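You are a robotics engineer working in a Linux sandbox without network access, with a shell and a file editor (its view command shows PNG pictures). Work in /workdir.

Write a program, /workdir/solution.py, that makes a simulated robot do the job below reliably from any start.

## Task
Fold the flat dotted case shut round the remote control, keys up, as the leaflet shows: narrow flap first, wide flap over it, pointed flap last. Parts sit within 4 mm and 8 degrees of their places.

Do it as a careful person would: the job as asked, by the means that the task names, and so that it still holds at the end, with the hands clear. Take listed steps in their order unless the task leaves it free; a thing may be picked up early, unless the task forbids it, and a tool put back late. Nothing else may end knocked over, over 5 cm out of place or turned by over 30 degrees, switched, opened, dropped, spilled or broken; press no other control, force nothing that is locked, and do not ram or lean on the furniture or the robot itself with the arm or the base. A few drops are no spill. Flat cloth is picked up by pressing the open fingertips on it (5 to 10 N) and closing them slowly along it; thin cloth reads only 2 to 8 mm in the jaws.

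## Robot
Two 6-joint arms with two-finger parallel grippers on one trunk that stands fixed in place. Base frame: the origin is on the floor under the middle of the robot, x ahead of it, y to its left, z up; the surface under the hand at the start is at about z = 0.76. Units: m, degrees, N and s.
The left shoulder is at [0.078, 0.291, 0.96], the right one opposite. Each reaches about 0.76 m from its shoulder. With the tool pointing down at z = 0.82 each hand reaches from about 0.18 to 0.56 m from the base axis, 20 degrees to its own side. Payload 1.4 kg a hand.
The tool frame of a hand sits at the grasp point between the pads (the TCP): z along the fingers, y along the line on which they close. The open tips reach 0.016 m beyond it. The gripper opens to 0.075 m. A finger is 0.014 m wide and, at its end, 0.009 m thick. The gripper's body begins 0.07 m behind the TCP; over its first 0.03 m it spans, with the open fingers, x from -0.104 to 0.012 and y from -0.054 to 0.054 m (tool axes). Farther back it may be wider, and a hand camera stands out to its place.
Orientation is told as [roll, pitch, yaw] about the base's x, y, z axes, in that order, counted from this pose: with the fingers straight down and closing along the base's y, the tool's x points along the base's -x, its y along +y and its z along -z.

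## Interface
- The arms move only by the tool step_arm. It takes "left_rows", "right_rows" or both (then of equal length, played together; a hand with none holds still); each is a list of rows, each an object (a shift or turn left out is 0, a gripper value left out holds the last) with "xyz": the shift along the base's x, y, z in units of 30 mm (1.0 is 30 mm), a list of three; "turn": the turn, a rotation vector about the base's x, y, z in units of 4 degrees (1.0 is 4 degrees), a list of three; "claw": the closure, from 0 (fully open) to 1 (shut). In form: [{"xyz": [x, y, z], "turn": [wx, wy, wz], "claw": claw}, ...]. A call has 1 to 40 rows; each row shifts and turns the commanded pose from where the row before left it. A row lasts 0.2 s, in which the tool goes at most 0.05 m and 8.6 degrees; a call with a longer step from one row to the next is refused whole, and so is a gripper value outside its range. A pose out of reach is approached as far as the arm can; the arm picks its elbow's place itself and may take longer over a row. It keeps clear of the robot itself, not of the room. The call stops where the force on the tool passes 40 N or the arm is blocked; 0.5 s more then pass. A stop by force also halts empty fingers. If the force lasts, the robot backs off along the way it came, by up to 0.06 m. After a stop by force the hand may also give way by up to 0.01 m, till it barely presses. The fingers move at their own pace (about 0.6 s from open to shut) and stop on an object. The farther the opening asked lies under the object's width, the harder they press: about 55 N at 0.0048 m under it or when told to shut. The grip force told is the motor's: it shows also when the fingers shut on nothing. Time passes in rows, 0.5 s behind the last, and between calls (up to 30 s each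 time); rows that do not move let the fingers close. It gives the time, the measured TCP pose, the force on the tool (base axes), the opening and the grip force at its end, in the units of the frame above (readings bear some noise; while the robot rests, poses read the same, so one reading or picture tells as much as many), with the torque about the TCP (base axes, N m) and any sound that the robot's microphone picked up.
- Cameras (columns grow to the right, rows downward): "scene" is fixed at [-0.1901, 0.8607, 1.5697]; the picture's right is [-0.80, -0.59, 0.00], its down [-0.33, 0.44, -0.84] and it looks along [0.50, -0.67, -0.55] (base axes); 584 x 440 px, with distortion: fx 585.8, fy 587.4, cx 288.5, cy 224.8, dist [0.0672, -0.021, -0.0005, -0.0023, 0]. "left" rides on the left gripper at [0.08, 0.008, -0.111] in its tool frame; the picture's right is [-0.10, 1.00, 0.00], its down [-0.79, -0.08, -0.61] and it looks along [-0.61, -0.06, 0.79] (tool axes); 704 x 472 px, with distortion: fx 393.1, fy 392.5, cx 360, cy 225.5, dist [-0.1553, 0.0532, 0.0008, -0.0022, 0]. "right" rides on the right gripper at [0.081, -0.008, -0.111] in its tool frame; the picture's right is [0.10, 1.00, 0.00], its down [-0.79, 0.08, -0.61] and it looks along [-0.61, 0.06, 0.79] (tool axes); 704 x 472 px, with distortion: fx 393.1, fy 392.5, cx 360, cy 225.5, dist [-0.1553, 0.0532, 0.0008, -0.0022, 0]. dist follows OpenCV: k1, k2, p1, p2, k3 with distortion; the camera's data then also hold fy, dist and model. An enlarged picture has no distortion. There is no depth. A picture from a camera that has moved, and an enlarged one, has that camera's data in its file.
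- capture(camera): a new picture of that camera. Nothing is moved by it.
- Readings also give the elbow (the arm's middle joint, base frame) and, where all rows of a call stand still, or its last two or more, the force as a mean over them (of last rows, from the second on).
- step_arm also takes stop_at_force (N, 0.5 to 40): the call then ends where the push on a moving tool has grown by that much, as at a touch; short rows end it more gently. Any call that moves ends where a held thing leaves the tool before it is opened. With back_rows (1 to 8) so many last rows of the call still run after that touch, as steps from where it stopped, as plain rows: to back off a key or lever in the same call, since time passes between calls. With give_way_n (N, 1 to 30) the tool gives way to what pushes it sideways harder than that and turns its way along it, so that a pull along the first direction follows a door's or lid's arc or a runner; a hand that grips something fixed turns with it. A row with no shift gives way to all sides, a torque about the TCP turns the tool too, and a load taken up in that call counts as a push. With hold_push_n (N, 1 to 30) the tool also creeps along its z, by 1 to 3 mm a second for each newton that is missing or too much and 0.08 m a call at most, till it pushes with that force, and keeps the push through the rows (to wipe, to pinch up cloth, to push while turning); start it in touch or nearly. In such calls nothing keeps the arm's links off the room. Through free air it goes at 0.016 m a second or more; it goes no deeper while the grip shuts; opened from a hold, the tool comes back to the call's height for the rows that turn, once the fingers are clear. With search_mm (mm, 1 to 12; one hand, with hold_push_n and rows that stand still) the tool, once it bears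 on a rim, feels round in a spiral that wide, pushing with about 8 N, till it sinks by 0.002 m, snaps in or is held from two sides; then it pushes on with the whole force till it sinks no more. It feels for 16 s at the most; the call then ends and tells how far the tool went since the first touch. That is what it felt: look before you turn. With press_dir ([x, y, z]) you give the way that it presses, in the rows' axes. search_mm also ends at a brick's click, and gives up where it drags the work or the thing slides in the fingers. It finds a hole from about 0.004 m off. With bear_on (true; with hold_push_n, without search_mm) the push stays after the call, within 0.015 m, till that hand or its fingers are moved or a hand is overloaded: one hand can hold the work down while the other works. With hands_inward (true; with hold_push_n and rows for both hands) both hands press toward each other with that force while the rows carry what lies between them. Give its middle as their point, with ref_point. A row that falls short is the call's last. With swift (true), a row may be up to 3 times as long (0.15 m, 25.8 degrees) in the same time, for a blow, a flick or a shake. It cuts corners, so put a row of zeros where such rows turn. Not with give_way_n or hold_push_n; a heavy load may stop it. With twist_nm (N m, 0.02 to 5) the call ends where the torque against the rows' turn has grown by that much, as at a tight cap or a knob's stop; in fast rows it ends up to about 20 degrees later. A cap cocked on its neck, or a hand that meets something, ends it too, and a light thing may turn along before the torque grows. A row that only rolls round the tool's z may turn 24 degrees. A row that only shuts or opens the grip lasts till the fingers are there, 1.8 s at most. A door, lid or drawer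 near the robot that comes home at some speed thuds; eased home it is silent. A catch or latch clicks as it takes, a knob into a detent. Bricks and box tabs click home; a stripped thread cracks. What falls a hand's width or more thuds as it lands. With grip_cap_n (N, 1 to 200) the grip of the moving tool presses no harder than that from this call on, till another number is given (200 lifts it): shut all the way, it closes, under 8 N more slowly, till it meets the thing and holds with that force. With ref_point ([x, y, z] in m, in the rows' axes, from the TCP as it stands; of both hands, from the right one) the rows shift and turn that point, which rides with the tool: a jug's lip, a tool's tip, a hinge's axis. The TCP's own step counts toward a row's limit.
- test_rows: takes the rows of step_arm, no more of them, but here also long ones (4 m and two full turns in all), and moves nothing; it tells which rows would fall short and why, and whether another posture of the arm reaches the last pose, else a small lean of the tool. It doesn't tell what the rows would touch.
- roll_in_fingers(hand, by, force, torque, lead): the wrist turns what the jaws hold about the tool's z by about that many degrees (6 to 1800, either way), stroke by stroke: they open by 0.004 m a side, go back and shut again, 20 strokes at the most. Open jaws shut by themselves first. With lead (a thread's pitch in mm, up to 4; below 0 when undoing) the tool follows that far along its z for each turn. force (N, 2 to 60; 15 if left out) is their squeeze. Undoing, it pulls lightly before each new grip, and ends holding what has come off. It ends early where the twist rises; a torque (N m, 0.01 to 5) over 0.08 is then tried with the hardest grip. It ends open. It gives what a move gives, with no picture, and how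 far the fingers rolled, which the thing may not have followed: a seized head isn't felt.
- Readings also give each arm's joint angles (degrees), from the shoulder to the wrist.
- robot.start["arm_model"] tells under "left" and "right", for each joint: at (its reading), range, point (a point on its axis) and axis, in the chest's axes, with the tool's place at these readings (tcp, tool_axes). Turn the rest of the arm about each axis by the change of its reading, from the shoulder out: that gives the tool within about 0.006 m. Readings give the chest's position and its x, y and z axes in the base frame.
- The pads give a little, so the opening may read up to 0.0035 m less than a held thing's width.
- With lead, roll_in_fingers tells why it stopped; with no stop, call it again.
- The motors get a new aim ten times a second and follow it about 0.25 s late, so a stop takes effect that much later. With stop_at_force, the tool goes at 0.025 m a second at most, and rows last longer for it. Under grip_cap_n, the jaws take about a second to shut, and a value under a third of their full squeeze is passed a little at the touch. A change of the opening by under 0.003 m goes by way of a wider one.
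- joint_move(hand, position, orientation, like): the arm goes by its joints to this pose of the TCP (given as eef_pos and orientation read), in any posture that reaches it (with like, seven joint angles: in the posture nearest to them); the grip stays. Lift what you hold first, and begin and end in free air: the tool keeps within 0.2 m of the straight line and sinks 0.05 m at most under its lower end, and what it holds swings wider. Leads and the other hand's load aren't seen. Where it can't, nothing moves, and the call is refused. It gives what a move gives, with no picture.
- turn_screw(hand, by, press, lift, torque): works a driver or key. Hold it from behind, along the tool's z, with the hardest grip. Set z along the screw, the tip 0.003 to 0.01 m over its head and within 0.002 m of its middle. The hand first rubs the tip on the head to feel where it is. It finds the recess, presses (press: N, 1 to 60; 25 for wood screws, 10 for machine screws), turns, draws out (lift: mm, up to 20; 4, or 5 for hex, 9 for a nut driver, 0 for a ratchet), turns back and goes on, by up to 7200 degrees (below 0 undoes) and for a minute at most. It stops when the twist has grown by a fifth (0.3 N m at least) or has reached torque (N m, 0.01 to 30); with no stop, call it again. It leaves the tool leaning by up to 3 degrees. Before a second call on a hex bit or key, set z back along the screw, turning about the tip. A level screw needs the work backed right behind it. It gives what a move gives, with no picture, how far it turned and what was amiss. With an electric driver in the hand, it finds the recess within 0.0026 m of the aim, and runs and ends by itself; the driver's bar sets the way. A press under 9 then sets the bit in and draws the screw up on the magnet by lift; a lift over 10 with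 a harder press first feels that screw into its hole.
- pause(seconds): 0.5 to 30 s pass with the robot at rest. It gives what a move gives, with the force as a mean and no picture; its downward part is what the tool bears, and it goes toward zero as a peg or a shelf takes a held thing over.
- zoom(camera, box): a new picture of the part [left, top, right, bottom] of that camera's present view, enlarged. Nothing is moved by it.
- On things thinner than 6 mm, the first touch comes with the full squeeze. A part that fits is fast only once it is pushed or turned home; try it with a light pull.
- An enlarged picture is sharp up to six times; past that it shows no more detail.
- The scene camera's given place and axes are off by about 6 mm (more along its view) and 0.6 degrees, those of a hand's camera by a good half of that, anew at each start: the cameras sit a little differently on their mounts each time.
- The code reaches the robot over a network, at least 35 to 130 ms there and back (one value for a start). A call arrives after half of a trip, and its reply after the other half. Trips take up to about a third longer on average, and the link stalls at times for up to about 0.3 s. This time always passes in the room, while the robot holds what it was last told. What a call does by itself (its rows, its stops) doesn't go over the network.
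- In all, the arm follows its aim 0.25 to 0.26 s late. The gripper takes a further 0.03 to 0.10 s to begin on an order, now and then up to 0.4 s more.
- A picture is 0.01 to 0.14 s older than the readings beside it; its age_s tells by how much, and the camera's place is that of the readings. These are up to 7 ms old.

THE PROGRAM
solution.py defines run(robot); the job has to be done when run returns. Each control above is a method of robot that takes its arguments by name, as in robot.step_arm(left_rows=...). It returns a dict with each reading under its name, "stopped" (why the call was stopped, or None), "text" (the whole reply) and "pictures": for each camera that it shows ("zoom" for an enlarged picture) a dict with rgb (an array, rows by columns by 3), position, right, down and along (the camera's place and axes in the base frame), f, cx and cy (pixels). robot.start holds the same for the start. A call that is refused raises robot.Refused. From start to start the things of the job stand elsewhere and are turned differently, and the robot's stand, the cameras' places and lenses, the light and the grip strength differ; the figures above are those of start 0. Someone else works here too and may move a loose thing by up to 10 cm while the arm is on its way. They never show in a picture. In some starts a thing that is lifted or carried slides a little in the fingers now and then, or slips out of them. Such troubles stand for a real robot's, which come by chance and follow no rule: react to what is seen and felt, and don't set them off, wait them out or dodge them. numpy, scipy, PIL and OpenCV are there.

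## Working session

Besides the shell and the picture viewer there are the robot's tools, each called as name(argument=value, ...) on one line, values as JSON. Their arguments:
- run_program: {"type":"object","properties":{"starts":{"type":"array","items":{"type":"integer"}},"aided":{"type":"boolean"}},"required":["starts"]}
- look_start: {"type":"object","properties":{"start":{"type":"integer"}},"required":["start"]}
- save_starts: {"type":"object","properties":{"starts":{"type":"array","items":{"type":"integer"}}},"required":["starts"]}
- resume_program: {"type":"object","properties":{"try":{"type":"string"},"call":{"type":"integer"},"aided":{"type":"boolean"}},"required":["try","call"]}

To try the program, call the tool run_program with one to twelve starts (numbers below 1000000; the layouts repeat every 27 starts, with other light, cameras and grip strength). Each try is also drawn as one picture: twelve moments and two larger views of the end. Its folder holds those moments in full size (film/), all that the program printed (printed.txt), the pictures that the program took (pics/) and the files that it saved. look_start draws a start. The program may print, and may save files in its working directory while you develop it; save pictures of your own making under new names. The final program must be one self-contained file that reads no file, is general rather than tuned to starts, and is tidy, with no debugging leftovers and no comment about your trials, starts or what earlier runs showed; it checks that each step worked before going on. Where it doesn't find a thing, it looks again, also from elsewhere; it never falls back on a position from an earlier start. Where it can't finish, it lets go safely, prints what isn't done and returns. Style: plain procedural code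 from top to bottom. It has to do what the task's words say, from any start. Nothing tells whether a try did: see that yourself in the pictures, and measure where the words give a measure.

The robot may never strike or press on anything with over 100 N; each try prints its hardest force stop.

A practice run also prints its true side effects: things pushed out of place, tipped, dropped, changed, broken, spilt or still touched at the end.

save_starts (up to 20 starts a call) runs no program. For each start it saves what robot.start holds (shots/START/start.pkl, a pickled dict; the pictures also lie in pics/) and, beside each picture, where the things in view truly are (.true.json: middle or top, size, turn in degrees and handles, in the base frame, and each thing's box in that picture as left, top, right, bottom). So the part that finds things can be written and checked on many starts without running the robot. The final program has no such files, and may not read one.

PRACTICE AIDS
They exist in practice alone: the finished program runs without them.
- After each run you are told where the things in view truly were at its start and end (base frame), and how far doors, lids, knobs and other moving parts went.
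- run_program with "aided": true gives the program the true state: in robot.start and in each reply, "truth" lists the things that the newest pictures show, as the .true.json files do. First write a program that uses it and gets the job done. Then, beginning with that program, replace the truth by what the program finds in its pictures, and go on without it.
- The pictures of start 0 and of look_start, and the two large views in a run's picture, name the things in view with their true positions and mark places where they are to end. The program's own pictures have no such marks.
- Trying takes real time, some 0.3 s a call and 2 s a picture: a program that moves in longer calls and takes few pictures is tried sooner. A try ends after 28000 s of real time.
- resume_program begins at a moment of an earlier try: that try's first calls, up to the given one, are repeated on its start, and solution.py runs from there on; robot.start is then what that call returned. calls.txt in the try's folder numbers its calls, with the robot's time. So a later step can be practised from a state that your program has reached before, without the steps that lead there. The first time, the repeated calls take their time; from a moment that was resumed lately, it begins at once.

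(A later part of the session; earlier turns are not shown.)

```bash
cd /workdir; cat src/p4_plan.py
```

```text
# ---------------------------------------------------------------- keeping clear

HAND_BALLS = np.array([(x, y, z, 0.004) for x, y, z in product((-0.1, -0.045, 0.008), (-0.05, 0, 0.05), (-0.074, -0.096))]
                      + [(0.088, 0, -0.121, 0.03), (0.05, 0, -0.105, 0.015), (-0.044, 0, -0.13, 0.04),
                         (-0.044, 0, -0.166, 0.045)])
FINGER_BALLS = np.array([(x, y, z, 0.001) for z, thick in zip(np.linspace(0.015, -0.057, 7), (6, 7, 8, 10, 14, 19, 24))
                         for x in np.linspace(0.005, 0.7 * z - 0.018, 3) for y in (0.001, thick / 1000)])
SHUT_FINGERS = np.vstack([FINGER_BALLS[:, :3], FINGER_BALLS[:, :3] * [1, -1, 1]])
BODY = slice(2 * len(FINGER_BALLS), None)
CHEST_X = 0.15
PARKED = {hand: inverse(hand, np.array([0.24, 0.39 * s, 1.0]), DOWNWARD) for hand, s in SIDE.items()}


def other(hand):
    return "left" if hand == "right" else "right"


def arm_balls(hand, q, opening):
    """Centres and radii of balls that cover the fingers, the hand and the forearm, in that order."""
    p, R, joints, _ = chain(hand, q)
    fingers = FINGER_BALLS + [0, opening / 2, 0, 0]
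    balls = np.vstack([fingers, fingers * [1, -1, 1, 1], HAND_BALLS])
    forearm = joints[3] + np.arange(5)[:, None] / 4 * (joints[2] - joints[3])
    return np.vstack([p + balls[:, :3] @ R.T, forearm]), np.r_[balls[:, 3], [0.045] * 5]


PARKED_BALLS = {hand: [values[BODY] for values in arm_balls(hand, PARKED[hand], MAX_OPENING)] for hand in SIDE}


def gap_to(parts, poses, centres, radii=0.0):
    gaps = [((centres - poses[part][1]) @ poses[part][0] @ SOLIDS[part].planes[:, :3].T + SOLIDS[part].planes[:, 3]).max(1)
            for part in parts]
    return (np.min(gaps, 0) - radii).min() if gaps else 1.0


def clearance(hand, centres, radii, poses):
    """The least gap to the table, the other arm, the leaflet and the bounds of the work area.
    The fingers may meet the table."""
    x, y, z = centres.T
    idle, idle_radii = PARKED_BALLS[other(hand)]
    return min((z - radii)[BODY].min() - TABLE_Z,
               (norm(centres[BODY, None] - idle, axis=2) - radii[BODY, None] - idle_radii).min() - 0.02,
               gap_to([LEAFLET_BODY], poses, centres, radii) - 0.005,
               y.min() - WORK_RIGHT + 0.02, (WORK_CORNER - x + y).min() + 0.02)


def Plan(hand, poses, opening=MAX_OPENING, cost=0.0, avoid=(), **more):
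    return SimpleNamespace(hand=hand, poses=poses, opening=opening, cost=cost, avoid=avoid, **more)


def ease(plan, solids, needed=0.0):
    """How comfortably the arm takes the poses of a plan: 1 is ample, under 0 is impossible."""
    least, path = 1.0, []
    for pose in plan.poses[:2] + plan.poses[:1:-1]:
        path.append(inverse(plan.hand, *pose))
        if path[-1] is None:
            return -9.0
        read = path[-1] - st.x[OFFSET[plan.hand]]
        least = min(least, (np.minimum(read - JOINT_LOW, JOINT_HIGH - read).min() - 6) / 15)
        if least < needed:
            return least
    for q in path:
        centres, radii = arm_balls(plan.hand, q, plan.opening)
        least = min(least, clearance(plan.hand, centres, radii, solids) / 0.02,
                    ((centres[:, 0] - radii)[:-5].min() - CHEST_X) / 0.02,
                    (gap_to(plan.avoid, solids, centres, radii) - 0.002) / 0.008)
        if least < needed:
            break
    return least


def best_plan(plans, cost_a_degree=0.0025):
    """The plan that is comfortable, cheap and near, or None."""
    solids, best, now = frames(st.x), None, {hand: joints_now(hand) for hand in SIDE}
    plans = list(plans)
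    for plan in plans:
        q = inverse(plan.hand, *plan.poses[0])
        plan.cost += 9 if q is None else abs(q - now[plan.hand]).max() * cost_a_degree
    for plan in sorted(plans, key=lambda plan: plan.cost):
        if best and 1 - plan.cost <= best.worth:
            break
        plan.ease = ease(plan, solids, max(0, best.worth + plan.cost) if best else 0)
        plan.worth = plan.ease - plan.cost
        if plan.ease > 0 and (not best or plan.worth > best.worth):
            best = plan
    return best


def raised(q, by):
    by = np.clip(q[1] + 10, 0, by)
    return np.clip(q + np.array([0, -by, 0.3 * by, 0.7 * by, 0, 0]), JOINT_LOW + 4, JOINT_HIGH - 10)


def route_to(hand, goal, opening):
    """Joint angles to pass through on the way to the goal: the directest route that keeps clear, or the clearest."""
    start, solids = joints_now(hand), frames(st.x)
    things = [part for part in st.present if part != LEAFLET_BODY]

    def gap(q):
        both = [arm_balls(hand, q, width) for width in (opening, opening_now(hand))]
        return min(min(clearance(hand, *balls, solids), gap_to(things, solids, *balls), balls[0][:, 2].min() - TABLE_Z)
                   for balls in both)

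    ends = [(gap(q) - 0.003, q) for q in (start, goal)]

    def shortfall(route):
        return max(0, *(min(0.025, *(near + abs(q - end).max() * 0.0005 for near, end in ends)) - gap(q)
                        for a, b in zip([start] + route, route) for q in np.linspace(a, b, 3 + int(abs(b - a).max() / 5))))

    routes = [[goal]] + [[raised(start, by), raised(goal, by), goal] for by in (10, 20)]
    routes += [[raised(start, 15), np.r_[q[0], PARKED[hand][1:4], q[4:]], raised(goal, 15), goal] for q in (start, goal)]
    return next((route for route in routes if shortfall(route) == 0), None) or min(routes, key=shortfall)


def go_to(hand, goal, opening):
    for q in route_to(hand, goal, opening):
        if not swing(hand, q, opening):
            raise Trouble("the %s arm was stopped on its way" % hand)


def park(hand):
    if abs(joints_now(hand) - PARKED[hand]).max() > 6:
        go_to(hand, PARKED[hand], MAX_OPENING)


def travel(hand, pose, opening):
    """Bring the hand to a pose in free air, the other hand being out of the way."""
    park(other(hand))
    go_to(hand, inverse(hand, *pose), opening)


def lifted(pose, height):
    return pose[0] + UP * height, pose[1]


def summit(x):
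    return outline_of(PANELS, x)[:, 2].max()


def above(pose, height):
    """The pose raised until the fingertips are well over that height."""
    return lifted(pose, max(0.0, height + 0.02 + TIP - pose[0][2]))


# ---------------------------------------------------------------- looking

CAMERA_AT = np.array([0.08, 0, -0.111])


def view(hands, target, distance=0.27, unlike=(), facing=0 * UP):
    """Bring the target into a hand's camera just above the fingertips: along the crease of a panel that faces that way,
    and from another side than in the poses to be unlike."""
    plans, lowest = [], summit(st.x) + 0.035
    for scale, yaw, pitch, roll in product((1, 1.2), range(-180, 180, 20), (0, -20, -35), (0, -25, 25)):
        R = euler([roll, pitch, yaw]) @ DOWNWARD
        sight = R @ [-0.44, 0, 0.898]
        p = target - R @ CAMERA_AT - distance * scale * sight
        cost = (1.5 * (1 + R[2, 2]) + scale + 1.5 * abs(sight @ facing + 0.15) + max(0, sight @ facing)
                + sum(max(0, np.trace(R.T @ pose[1]) - 2) for pose in unlike))
        if p[2] > lowest:
            plans += [Plan(hand, [(p, R)], cost=cost) for hand in hands]
    plan = best_plan(plans)
    if not plan:
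        raise Trouble("no hand can get a view")
    travel(plan.hand, plan.poses[0], MAX_OPENING)
    return plan


def take_picture(name):
    data = st.robot.capture(camera=name)["pictures"][name]
    pic = picture_from(name, data, st.reply)
    if name in SIDE:
        doubt(OFFSET[name], [0.03, 0.03, 0.04, 0.08, 0.08, 0.08])
        if pic.opening > 0.07 and st.arm[name].finger_fits < 3:
            st.arm[name].finger_fits += fit_fingers(pic)
            pic = picture_from(name, data, st.reply)
    return pic


def case_middle():
    return st.x[CASE[:3]] + UP * 0.015


def remote_place():
    R, at = frames(st.x)[REMOTE_BODY]
    return np.array([at[0], at[1], heading(R[:, 0])])


def remote_shows():
    return bool(st.remote_in and elevation(NARROW_FLAP) < 140)


def match_case(pic):
    """Bring the estimate of the case up to date. True if it was seen, False if it is not there, None if out of sight."""
    parts, clues = PANELS + [REMOTE_BODY] * remote_shows(), colour_clues(pic)
    best = fit(pic, parts, st.x)
    if clues is None or best.seen.sum() < 25:
        return None
    flaws = lambda result: np.add(misfit(pic, clues, result.x), 0.3 * (1 - result.share))
    starts = [refolded(pic, clues, best.x)]
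    starts += [changed(k, max(0, best.x[k] - 15), best.x) for k in CREASES if spread(k) > 6]
    if best.share < 0.85:
        starts.append(slid(pic, clues, st.x))
    if flaws(best)[0] > 0.12:
        yaws = st.x[CASE[5]] + np.arange(-48, 49, 4)
        places = [changed(CASE[PLANAR], place) for place in sweep(pic, case_layers(pic), st.x[CASE], 0.14, yaws, 0.005)]
        shifted = slid(pic, clues, min(places, key=lambda x: misfit(pic, clues, x)[1]))
        starts += [shifted, refolded(pic, clues, shifted), refolded(pic, clues, st.x)]
    rivals = [fit(pic, parts, x) for x in starts if (abs(x - best.x) / STEP).max() > 50]
    best = min([best] + rivals, key=lambda result: flaws(result)[1] + 0.025 * min(1, surprise(result.x)))
    if best.share < 0.55 or best.share < 0.78 and flaws(best)[0] > 0.35:
        return False
    adopt(best)
    st.seen_by = pic.name
    if not st.remote_in:
        note_free_table(pic)
    return True


def key_end(pic, x):
    """1 if the remote's red key shows where it should, -1 if it shows at the other end, else 0."""
    (R, at), camera = frames(x)[REMOTE_BODY], camera_pose(pic, x)
    r, g, _ = pic.rgb.transpose(2, 0, 1)
    redness = lambda points: sample((r - g) / (r + g + 20) * pic.clear, project(pic, camera, at + points @ R.T))
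    patch = np.array(list(product((-0.003, 0, 0.003), (-0.002, 0, 0.002), [0]))) + RED_KEY
    here, there = (np.sort(redness(patch * [s, s, 1]))[-3] for s in (1, -1))
    plain = np.median(redness(np.linspace(RED_KEY * [1, 0, 1], RED_KEY * [-1, 0, 1], 15)))
    return int(np.sign(here - there)) * (max(here, there) - max(plain, min(here, there)) > 0.12)


def assume_remote_lies(place, yaw, metres, degrees):
    """The remote lies about there: flat on the table, or not so surely flat on the case."""
    assume_on_table(REMOTE, place, yaw, metres, degrees)
    if on_map(map_of(PANELS), st.x[None, REMOTE[:3]])[0]:
        assume(REMOTE[2:5], [TABLE_Z + FLOOR, 0, 0], [0.002, 3, 3])


def match_remote(pic, radius=0.16):
    """Bring the estimate of the remote up to date. True if it was seen: with its red key, or else just where it was."""
    known = st.x.copy(), st.P.copy()
    results = [fit(pic, [REMOTE_BODY], st.x)]

    def likeness(result):
        key = abs(key_end(pic, result.x))
        return (result.share > 0.6 - 0.15 * key and result.met.sum() > 16) * result.share ** 2 * result.met.sum() * (1 + key)

    if REMOTE_BODY not in st.present or not likeness(results[0]) or results[0].share < 0.8:
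        for ground in (pic.light, pic.blue):
            for x, y, yaw in sweep(pic, remote_layers(ground), known[0][REMOTE], radius, np.arange(0, 180, 4), 0.005, 3):
                assume_remote_lies((x, y), yaw, 0.02, 8)
                results.append(fit(pic, [REMOTE_BODY], st.x))
        st.x, st.P = known
    best = max(results, key=likeness)
    shift = (best.x - st.x)[REMOTE]
    stayed = REMOTE_BODY in st.present and norm(shift[:2]) < 0.012 and abs(wrap(2 * shift[5])) < 16
    st.glimpse = best.x[REMOTE[:2]] if likeness(best) else None
    end = key_end(pic, best.x) or stayed * (1 if abs(wrap(shift[5])) < 90 else -1)
    if likeness(best) and end:
        adopt(best)
        st.present = sorted({*st.present, REMOTE_BODY})
        if end < 0:
            assume(REMOTE, st.x[REMOTE] * [1, 1, 1, -1, -1, 1] + [0, 0, 0, 0, 0, 180], spread(REMOTE) * 2)
    return bool(likeness(best) and end)


def find_on_table(pic, thing, parts, layers, yaws, cell):
    """Search the whole work area of a picture for a thing."""
    results = []
    for x, y, yaw in sweep(pic, layers, (0.55, 0.05), 0.32, yaws, cell):
        assume_on_table(thing, (x, y), yaw, 0.02, 5)
        results.append(fit(pic, parts, st.x))
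    adopt(results[0] if thing is LEAFLET else max(results, key=lambda result: result.share * result.met.sum()))


def look_at_case(hands, distance=0.27, unlike=(), panel=BASE):
    """Look at the case and that panel of it, from farther off and from other sides if need be.
    Gives the pose that it was seen from."""
    tried, found = list(unlike), True
    for attempt in range(5):
        if attempt == 3:
            for hand in SIDE:
                park(hand)
            pic = take_picture("scene")
            find_on_table(pic, CASE, PANELS, case_layers(pic), np.arange(0, 360, 6), 0.007)
        facing = 0 * UP if panel == BASE else outward(panel)
        target = case_middle() + 0.04 * facing * abs(facing @ outward(HEAD_END))
        plan = view(hands if attempt < 2 else SIDE, target, distance + 0.05 * min(attempt, 2) * (not found), tried, facing)
        found = match_case(take_picture(plan.hand))
        if found and (panel == BASE or attempt > 1 or spread(crease(panel)) < 4):
            return plan.poses[0]
        tried.append(plan.poses[0])
    raise Trouble("the case is not to be seen")


def look_at_remote():
    """Look where the remote is thought to be, then over the rest of the table, following up each glimpse of it."""
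    spots = [(0.55, -0.17), (0.45, -0.28), (0.62, -0.1), (0.42, -0.05), (0.45, 0.15)]
    spot, tried = st.x[REMOTE[:2]], []
    for attempt in range(10):
        plan = view(SIDE, np.r_[spot, TABLE_Z], 0.27 if REMOTE_BODY in st.present or st.glimpse is not None else 0.38, tried[-3:])
        tried.append(plan.poses[0])
        pic = take_picture(plan.hand)
        match_case(pic)
        if match_remote(pic, 0.24):
            return True
        if st.glimpse is not None and attempt % 4 < 3:
            spot = st.glimpse
        elif attempt:
            spots = spots[1:] + spots[:1]
            spot = spots[-1]
        if attempt:
            st.present = [part for part in st.present if part != REMOTE_BODY]
        if REMOTE_BODY not in st.present:
            assume_on_table(REMOTE, spot, 0, 0.1, 90)
    return False


def find_remote():
    if not look_at_remote():
        raise Trouble("the remote is not to be seen with its keys up")


def approach(make_plans, what, for_remote=False):
    """Go to the beginning of the best plan and look again from there, until the plan still holds after the look."""
    sure = False
    for attempt in range(6):
        plan = best_plan(make_plans(), 0.0025 * 2 ** attempt)
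        if not plan:
            raise Trouble("no hand can reach to " + what)
        p, R = tool_now(plan.hand)
        if sure and norm(p - plan.poses[0][0]) < 0.02 and norm(spin_between(R, plan.poses[0][1])) < 8:
            return plan
        travel(plan.hand, plan.poses[0], plan.opening)
        pic = take_picture(plan.hand)
        case_lost = match_case(pic) is False or not for_remote and st.seen_by != plan.hand
        remote_lost = for_remote and not match_remote(pic)
        if case_lost:
            look_at_case([plan.hand])
        if remote_lost:
            find_remote()
        sure = not (case_lost or remote_lost)
    raise Trouble("the plan to %s keeps changing" % what)
```

```bash
cd /workdir; cat src/p5_steps.py
```

```text
# ---------------------------------------------------------------- folding

TIP_MIDDLE = np.array([-0.0013, 0, TIP])
TIP_CORNERS = np.array([(a, b, TIP) for a in (0.0052, -0.0075) for b in (0.0065, -0.0065)])


def tip_pose(point, across, lean, flip, pitch):
    """The fingertips at the point, closing in the upright plane of across and coming in from the elevation lean.
    Flip turns the hand half round, and pitch tilts it about the line on which the fingers close."""
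    z, x = -ray_at(across, lean), flip * np.cross(UP, across)
    R = np.c_[x, np.cross(z, x), z] @ spin(Y * pitch)
    return point - R @ TIP_MIDDLE - z * 0.0062 * abs(np.sin(np.radians(pitch))), R


def grips(most=24):
    return product(SIDE, (1, -1), range(-most, most + 1, 12))


def jostled(after, touched=(), metres=0.004, degrees=2.0):
    """The case has been worked on: expect that state, but it may have shifted and its creases may have given."""
    st.x[CASE], st.x[CREASES] = after[CASE], after[CREASES]
    doubt(CASE[PLANAR], [metres, metres, degrees])
    doubt(CREASES, np.where(st.x[CREASES] < 75, [4, 2, 4, 2, 1, 2, 1], 1))
    doubt(crease(np.array(touched, int)), 9)
    if remote_shows():
        doubt(REMOTE[PLANAR], [0.0005, 0.0005, 0.3])


def reach_through(pose, length, points):
    """How far the points reach through the outer face of a panel."""
    out, _, inward = ((points - pose[1]) @ pose[0]).T
    return ((inward + SKIN) * (out > 0) * (out < length)).max(initial=0)


def push_plans(panel, end, under, bite=0.002, last=0.0, slide=0.0, leans=(10, 0, 20, -10, 30), avoid=()):
    """Ways of turning a panel to the elevation end with the shut fingers, their tips staying under its rim by so much.
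    They go bite deeper than a touch on the way and last deeper at the end, and slide toward the crease meanwhile.
    They lean outward by one of these angles, the first being the best."""
    solids, out, start = frames(st.x), outward(panel), elevation(panel)
    along, after = np.cross(UP, out), changed(crease(panel), min(angle(panel) + end - start, 88 if HINGE[panel][0] == BASE else 100))
    top = max(summit(st.x), summit(after))
    stages = np.linspace(start, end, int(abs(end - start) / 10) + 3)
    depths = np.interp(stages, (start, min(start + 15, stages[1]), end), (bite * 0.7 * (start < 20), bite, last))
    flaps = [child for child in HINGE if HINGE[child][0] == panel]
    for turn, lean, pitch in product((1, -1) if panel == POINTED_FLAP else (0, 1, -1), leans, (0, -15, 15, -30, 30)):
        R = spin(along * lean) @ spin(out * pitch) @ spin(UP * (heading(out) + 90 * turn)) @ DOWNWARD
        tips = TIP_CORNERS @ R.T
        front = tips[(tips @ out).argmin()]

        def touch(stage, gap, back=0.0):
            normal = ray_at(out, max(stage, 90 - lean) - 90)
            rim = solids[panel][1] + ray_at(out, stage) * LENGTH[panel] + ray_at(out, stage - 90) * SKIN
            p = rim - ray_at(out, max(stage, 90 - lean)) * (under + back) - front + along * ((front - tips.mean(0)) @ along)
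            p += normal * (gap - ((tips - front) @ normal).min())
            return p + UP * max(0, TABLE_Z + 0.002 - p[2] - tips[:, 2].min()), R

        def drawn_back(pose):
            p = above(pose, top)[0]
            return p + out * (p[2] - pose[0][2]) * np.tan(np.radians(max(lean, 0))), R

        fingers = touch(start, 0.003)[0] + SHUT_FINGERS @ R.T
        brush = sum(reach_through(solids[flap], LENGTH[flap], fingers) for flap in flaps)
        poses = [drawn_back(touch(start, 0.012)), lifted(touch(start, 0.012), 0.004), touch(start, 0.006)]
        poses += map(touch, stages, -depths, np.linspace(0, slide, len(stages)))
        poses += [touch(end, 0.008, slide), drawn_back(touch(end, 0.012, slide))]
        for hand in SIDE:
            yield Plan(hand, poses, 0.0, (abs(pitch) + abs(lean - leans[0])) / 60 + 200 * brush, avoid, after=after)


def push(panel, end, *where, **how):
    plan = approach(lambda: push_plans(panel, end, *where, **how), "fold the " + NAME[panel])
    hand, stages, parent = plan.hand, plan.poses[3:-2], HINGE[panel][0]
    glide(hand, plan.poses[:2], step=0.008)
    settle(hand, plan.poses[2], 0.0018)
    if (parent != BASE or end < 80) and len(stages) > 4:
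        nudge(hand, stages[0])
        glide(hand, stages[1:-2], step=0.004, free=False)
        stages = stages[-2:]
    for pose in stages + plan.poses[-3:-1]:
        nudge(hand, pose)
    glide(hand, plan.poses[-1:], step=0.008)
    jostled(plan.after, [panel])
    if parent != BASE:
        doubt(crease(parent), 4)
    look_at_case([hand], panel=panel)


def strokes(side, lean, side_to, lean_to, low=68, high=110):
    """Corners of a path of side angle and flap elevation on which only one of the two creases turns at a time."""
    corners = [(side, lean)]
    while abs(side_to - side) > 2 and len(corners) < 7:
        turn = np.clip(side_to - side, min(low - lean, 0), max(high - lean, 0))
        side, lean = side + turn, lean + turn
        corners.append((side, lean))
        lean = max(low, lean_to - side_to + side)
        corners.append((side, lean))
    return np.array(corners + [(side, lean_to)])


def carry_plans(flap, side_to, leans):
    """Ways of leading a pinched flap so that its side comes to that angle and the flap to one of these elevations."""
    side = HINGE[flap][0]
    out, hinge = outward(flap), frames(st.x)[side][1]
    held = lambda a, lean, back=0.0: hinge + ray_at(out, a) * LENGTH[side] + ray_at(out, lean) * (LENGTH[flap] - 0.018 + back)
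    for rank, lean_to in enumerate(leans):
        corners = strokes(angle(side), elevation(flap), side_to, lean_to)
        after = changed([crease(side), crease(flap)], [corners[-1, 0], lean_to - corners[-1, 0]])
        top = max(summit(st.x), summit(after))
        stages = [(held(*corners[0], 0.035), corners[0, 1]), (held(*corners[0]), corners[0, 1])]
        stages += [(held(a, lean) + UP * np.interp(a, (40, 70), (0.002, 0)), lean) for start, end in zip(corners, corners[1:])
                   for a, lean in np.linspace(start, end, int(abs(end - start).max() / 10 + 1.9))[1:]]
        stages.append((held(*corners[-1], 0.035), lean_to))
        for hand, flip, pitch in grips():
            poses = [tip_pose(point, out, lean, flip, pitch) for point, lean in stages]
            yield Plan(hand, [above(poses[0], top), *poses, above(poses[-1], top)], 0.018, abs(pitch) / 60 + rank / 4, after=after)


def carry(flap, side_to, leans):
    plan = approach(lambda: carry_plans(flap, side_to, leans), "lead the " + NAME[flap])
    hand = plan.hand
    glide(hand, plan.poses[:3], step=0.008)
    settle(hand, plan.poses[2])
    set_jaws(hand, 0, 10)
    glide(hand, plan.poses[3:-2], step=0.004, turn=3, free=False)
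    set_jaws(hand, 0.014)
    glide(hand, plan.poses[-2:], step=0.008)
    jostled(plan.after, [HINGE[flap][0], flap])
    look_at_case([hand], panel=HINGE[flap][0])


def squeeze_plans():
    """Ways of straddling the case with the open jaws."""
    across, top = outward(WIDE_SIDE), summit(st.x)
    edges = (outline_of([BASE, NARROW_SIDE, WIDE_SIDE, WIDE_FLAP], st.x) - st.x[CASE[:3]]) @ across
    middle = st.x[CASE[:3]] + across * (edges.min() + edges.max()) / 2 + UP * 0.004
    for (hand, flip, pitch), along in product(grips(), (0, -0.025, 0.025, -0.05, 0.05)):
        pose = tip_pose(middle + outward(HEAD_END) * along, across, 90, flip, pitch)
        if np.ptp(edges) < 0.069:
            yield Plan(hand, [above(pose, top), lifted(pose, 0.03), pose], MAX_OPENING, abs(pitch) / 60 + 6 * abs(along))


def squeeze():
    """Close the jaws round the case, which sets both long sides upright."""
    plan = approach(squeeze_plans, "squeeze the sides")
    hand = plan.hand
    glide(hand, plan.poses[:2], step=0.008)
    settle(hand, plan.poses[1])
    for height in (0.025, 0.02):
        nudge(hand, lifted(plan.poses[2], height))
    glide(hand, plan.poses[2:], step=0.005, free=False)
    for opening in (0.066, 0.0615, 0.0578, MAX_OPENING):
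        set_jaws(hand, opening)
    glide(hand, plan.poses[:1], step=0.008)
    jostled(st.x)
    if elevation(WIDE_FLAP) > 165:
        assume(crease(np.array([WIDE_SIDE, WIDE_FLAP])), [90, elevation(WIDE_FLAP) - 90], [1.5, 4])
    for side in (NARROW_SIDE, WIDE_SIDE):
        assume(crease(side), max(angle(side), 90), 2)
    look_at_case([hand])


# ---------------------------------------------------------------- moving the case and the remote

def moved(pose, start, end):
    """The pose carried along with a thing that goes from one place (x, y, yaw) to another."""
    R = spin(UP * (end[2] - start[2]))
    return np.r_[end[:2], 0] + R @ (pose[0] - np.r_[start[:2], 0]), R @ pose[1]


def ways_between(start, end, stops=()):
    """Paths of places (x, y, yaw) that turn either way round, all along or at one spot."""
    least = wrap(end[2] - start[2])
    for turn in [least] + [least - np.sign(least) * 360] * int(abs(least) > 90):
        last = [end[0], end[1], start[2] + turn]
        for corners in [[start, last]] + [[start, [x, y, start[2]], [x, y, last[2]], last] for x, y, *_ in (start, end, *stops)]:
            steps = [np.linspace(a, b, int(norm(np.subtract(b, a) / [0.03, 0.03, 15]) + 1.9))[1:] for a, b in zip(corners, corners[1:])]
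            yield np.vstack([start, *steps])


def length_of(way):
    return norm(np.diff(way, axis=0) / [1, 1, 400], axis=1).sum()


def room_gauge():
    """A function that tells how much room the case has at some places: to other things and the table's edge, and to the remote."""
    local = outline_of(PANELS, changed(CASE, 0))[::3]
    base = SOLIDS[BASE].points[::6]
    table = table_top()
    R, foot = frames(st.x)[LEAFLET_BODY]
    behind, aside, _ = ((MAP - foot) @ R).transpose(2, 0, 1)
    remote = map_of([REMOTE_BODY]) * (REMOTE_BODY in st.present)
    things = depth_in(((cv2.morphologyEx(st.free, cv2.MORPH_CLOSE, np.ones((5, 5))) > 0) | (table == 0))
                      & ((behind > 0) | (abs(aside) > 0.21)))
    edge, beside = depth_in(table), depth_in(remote == 0)

    def room(places):
        def least(image, points):
            turn = np.radians(places[:, 2:])
            x = places[:, :1] + np.cos(turn) * points[:, 0] - np.sin(turn) * points[:, 1]
            y = places[:, 1:2] + np.sin(turn) * points[:, 0] + np.cos(turn) * points[:, 1]
            return sample(image, np.dstack([y - MAP[0, 0, 1], x - MAP[0, 0, 0]]) / CELL).min(1)
        return np.minimum(least(things, local), least(edge, base)), least(beside, local)

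    return room


def drag_plans(way):
    """Ways of pulling the case along that path, or its beginning, by the edges of one of its ends."""
    solids, along = frames(st.x), outward(HEAD_END)
    for end, (hand, flip, pitch) in product((SHORT_END, HEAD_END), grips(36)):
        point = solids[end][1] + ray_at(outward(end), min(angle(end), 60)) * 0.018
        grip = tip_pose(np.r_[point[:2], TABLE_Z], np.cross(UP, along), 90, flip, pitch)
        poses = [above(grip, summit(st.x)), grip]
        for place in way:
            pose = lifted(moved(grip, way[0], place), 0.001)
            if ease(Plan(hand, [pose, above(pose, summit(st.x))]), solids) < 0.15:
                break
            poses.append(pose)
        done = len(poses) - 2
        if done > 1:
            yield Plan(hand, poses + [above(poses[-1], summit(st.x))], cost=abs(pitch) / 90 + (end == HEAD_END) / 10
                       + (done < len(way)) * (0.5 + 3 * length_of(way[done - 1:])), after=changed(CASE[PLANAR], way[done - 1]))


def best_way(goal, room):
    """The path for the case to that place and what it costs."""
    def cost(way):
        things, remote = room(way)
        return (length_of(way) + 40 * max(0, min(things[0], 0.015) - things.min()) + 10 * max(0, min(remote[0], 0.01) - remote.min()))

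    stops = goal[:2] + np.array(list(product((-0.05, 0, 0.05), (-0.1, -0.05, 0, 0.05))))
    return min(((cost(way), way) for way in ways_between(st.x[CASE[PLANAR]], goal, stops)), key=lambda pair: pair[0])


def drag(goal):
    plan = approach(lambda: drag_plans(best_way(goal, room_gauge())[1]), "pull the case")
    hand = plan.hand
    glide(hand, plan.poses[:1] + [lifted(plan.poses[1], 0.004)], step=0.008)
    settle(hand, lifted(plan.poses[1], 0.004))
    glide(hand, plan.poses[1:2], step=0.003, free=False)
    set_jaws(hand, 0, 20)
    if opening_now(hand) > 0.045:
        glide(hand, plan.poses[2:-1], step=0.008, turn=3, free=False)
        jostled(plan.after, metres=0.008, degrees=3)
    set_jaws(hand, MAX_OPENING)
    glide(hand, [above(tool_now(hand), summit(st.x))])
    look_at_case([hand])


REMOTE_JAWS = 0.066
REMOTE_STOPS = list(product((0.34, 0.42), (-0.22, -0.1, 0.05)))
REMOTE_RIM = SOLIDS[REMOTE_BODY].points[::5]


def remote_grips():
    solids = frames(st.x)
    for hand, flip, pitch in grips(48):
        grip = tip_pose(solids[REMOTE_BODY][1] + UP * 0.003, spin(UP * remote_place()[2])[:, 1], 90, flip, pitch)
        plan = Plan(hand, [lifted(grip, 0.06), grip], REMOTE_JAWS, abs(pitch) / 90)
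        if ease(plan, solids) > 0.2:
            yield plan


def remote_plans():
    """Ways of carrying the remote into the case; the wrong way round only where the wrist can't do better."""
    solids, start = frames(st.x), remote_place()
    rise = TABLE_Z + FLOOR + 0.045 - solids[REMOTE_BODY][1][2]
    at_hand = list(remote_grips())
    for turned in (0, 180):
        for way in ways_between(start, st.x[CASE[PLANAR]] + [0, 0, turned], REMOTE_STOPS):
            rims = np.vstack([np.r_[x, y, TABLE_Z + 0.05] + REMOTE_RIM @ spin(UP * yaw).T for x, y, yaw in way])
            for grip in at_hand if gap_to([LEAFLET_BODY], solids, rims) > 0.01 else []:
                last = moved(grip.poses[1], start, way[-1])
                if ease(Plan(grip.hand, [lifted(last, rise)]), solids) > 0:
                    poses = [lifted(moved(grip.poses[1], start, place), rise) for place in way] + [lifted(last, rise - 0.045)]
                    yield Plan(grip.hand, grip.poses + poses, REMOTE_JAWS, grip.cost + turned / 120 + length_of(way) / 2,
                               turned=turned, after=way[-1, 2])


def handy_spot():
    """A free spot near the remote that lies well within an arm's reach."""
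    solids, spots = frames(st.x), MAP[20:50:2, 25:95:2].reshape(-1, 3)
    free = on_map(depth_in(cv2.morphologyEx(st.free, cv2.MORPH_CLOSE, np.ones((5, 5)))), spots)
    reach = np.min([norm((spots - JOINT_AT[0] - Y * 0.3 * s)[:, :2], axis=1) for s in SIDE.values()], axis=0)
    gaps = np.array([[gap_to(parts, solids, spot[None]) for parts in (PANELS, [LEAFLET_BODY])] for spot in spots])
    crowding = np.maximum(0, [0.06, 0.12, 0.06] - np.c_[gaps, free]).sum(1)
    return spots[(abs(reach - 0.38) + 2 * crowding + 0.4 * norm(spots - solids[REMOTE_BODY][1], axis=1)).argmin()]


def rake_plans(goal):
    """Ways of drawing the remote toward a spot with the shut fingertips on a part of its top that has no keys."""
    axes, middle = frames(st.x)[REMOTE_BODY]
    for hand, u, aside, lean, turn in product(SIDE, (0.058, -0.074), (0, 30, -30), (0, 15, 30, 40, 50), (0, 45, -45, 90, -90)):
        spot = middle + axes @ [u, 0, REMOTE_TOP]
        pull = spin(UP * (heading(goal - middle) + aside))[:, 0] * np.clip(norm(goal - middle), 0.04, 0.1)
        R = euler([0, -lean, heading(spot - JOINT_AT[0] - Y * 0.3 * SIDE[hand])]) @ spin(UP * turn) @ DOWNWARD
        tips = TIP_CORNERS @ R.T
        start = spot - np.r_[tips.mean(0)[:2], tips[:, 2].min()]
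        steps = [UP * 0.035, UP * 0.006, -UP * 0.006, pull - UP * 0.006, pull + UP * 0.04]
        yield Plan(hand, [(start + step, R) for step in steps], 0.0, lean / 150 + abs(aside) / 100 + 3 * norm(spot - goal),
                   PANELS, after=remote_place() + pull * 0.7)


def rake():
    plan = approach(lambda: rake_plans(handy_spot()), "draw the remote nearer", for_remote=True)
    glide(plan.hand, plan.poses[:2], step=0.008)
    settle(plan.hand, plan.poses[1])
    glide(plan.hand, plan.poses[2:4], step=0.005, free=False)
    glide(plan.hand, plan.poses[4:])
    assume_on_table(REMOTE, plan.after, plan.after[2], 0.03, 30)


def holds_remote(hand):
    return 0.04 < opening_now(hand) < 0.05


def carry_remote():
    plan = approach(remote_plans, "pick up the remote", for_remote=True)
    hand = plan.hand
    glide(hand, plan.poses[:2], step=0.008)
    settle(hand, plan.poses[1])
    set_jaws(hand, 0, 25)
    st.holding = hand
    p, R = tool_now(hand)
    seat = (st.x[REMOTE[:3]] - p) @ R * [1, 0, 1]
    if holds_remote(hand) and glide(hand, plan.poses[2:-1], free=False) and holds_remote(hand):
        set_remote_down(plan, seat)
    else:
        assume_remote_lies(tool_now(hand)[0], heading(tool_now(hand)[1][:, 0]), 0.03, 20)
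    set_jaws(hand, 0.058)
    st.holding = None
    glide(hand, [above(tool_now(hand), summit(st.x))])
    jostled(st.x, metres=0.002, degrees=1)


def set_remote_down(plan, seat):
    """Hold the remote just over the base, see if it still has that seat in the fingers, and lower it onto its place."""
    hand = plan.hand
    glide(hand, [lifted(plan.poses[-1], 0.016)], step=0.008)
    p, R = tool_now(hand)
    assume(REMOTE, np.r_[p + R @ seat, 0, 0, plan.after], [0.0012, 0.0012, 0.001, 1, 1, 1.5])
    doubt(crease(np.array([NARROW_SIDE, WIDE_SIDE])), 8)
    pic = take_picture(hand)
    starts = [changed(REMOTE[:3], st.x[REMOTE[:3]] + outward(HEAD_END) * slip) for slip in (0, -0.01, 0.01, -0.02, 0.02)]
    results = [fit(pic, PANELS + [REMOTE_BODY], x) for x in starts]
    result = max(results, key=lambda result: result.met[REMOTE_BODY] * result.share + 3 * (result is results[0]))
    if result.share > 0.6:
        adopt(result)
    place = st.x[CASE[PLANAR]] + [0, 0, 180 * round((remote_place()[2] - st.x[CASE[5]]) / 180)]
    pose = lifted(moved(tool_now(hand), remote_place(), place), TABLE_Z + FLOOR - st.x[REMOTE[2]])
    glide(hand, [lifted(pose, 0.005)], step=0.003)
    settle(hand, lifted(pose, 0.0025), 0.001)
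    assume(REMOTE, [place[0], place[1], TABLE_Z + FLOOR, 0, 0, place[2]], [0.003, 0.003, 0.0005, 0.3, 0.3, 2])


# ---------------------------------------------------------------- choosing where to work

FLAT, BENT = [8, 14, 8, 14, 14, 10, 14], [10, 62, 10, 62, 14, 10, 62]
TRIALS = [(BENT, lambda: carry_plans(POINTED_FLAP, 55, [110, 100])),
          (FLAT, lambda: push_plans(WIDE_FLAP, 72, 0.012)),
          (FLAT, lambda: push_plans(NARROW_FLAP, 74, 0.012)),
          (FLAT, lambda: push_plans(POINTED_FLAP, 74, 0.012)),
          (FLAT, lambda: push_plans(SHORT_END, 94, 0.005)),
          (BENT, lambda: carry_plans(WIDE_FLAP, 80, [88, 96])),
          (BENT, lambda: carry_plans(NARROW_FLAP, 55, [110, 100]))]


def plan_in(state, make_plans):
    known, st.x = st.x, state
    plan = best_plan(make_plans(), cost_a_degree=0)
    st.x = known
    return plan


def awkwardness(place, limit=9):
    """How hard the most demanding moves would be with the case at this place."""
    state, worst = changed(CASE[PLANAR], place), 0
    for creases, make_plans in TRIALS:
        plan = plan_in(changed(CREASES, creases, state), make_plans)
        if not plan or 1 - plan.worth > limit:
            return 99
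        worst = max(worst, 1 - plan.worth)
    plan = None if st.remote_in else plan_in(state, remote_plans)
    if st.remote_in or plan and not plan.turned:
        return worst
    again = plan_in(changed(REMOTE, np.r_[place[:2], TABLE_Z + FLOOR, 0, 0, place[2] + 180], state), remote_plans)
    return worst + (0.3 if again and not again.turned else 3) + 0.3 * (not plan)


def choose_place():
    """A free place where the case lies lengthwise for one arm and crosswise for the other, and that it can be pulled to."""
    room, places = room_gauge(), []
    for x, y, hand, turn in product((0.37, 0.395, 0.42), np.arange(-0.18, 0.19, 0.02), SIDE, (-12, 0, 12, 168, 180, 192)):
        yaw = heading([x - 0.06, y - 0.3 * SIDE[hand]]) + turn
        places.append([x, y, yaw] - spin(UP * yaw)[:, 0] * 0.05)
    things, remote = room(np.array(places))
    crowding = 30 * np.maximum(0, 0.015 - things) + 20 * np.maximum(0, 0.03 - remote)
    costs = [(crowding[k] + best_way(places[k], room)[0] / 2, k) for k in np.argsort(crowding, kind="stable")
             if crowding[k] < max(np.sort(crowding)[60], 0.05)]
    best = (9, None)
    for cost, k in sorted(costs):
        if cost + 0.65 < best[0]:
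            best = min(best, (cost + awkwardness(places[k], best[0] - cost), k), key=lambda pair: pair[0])
    if best[1] is None:
        raise Trouble("there is no free place to work at")
    return places[best[1]]
```

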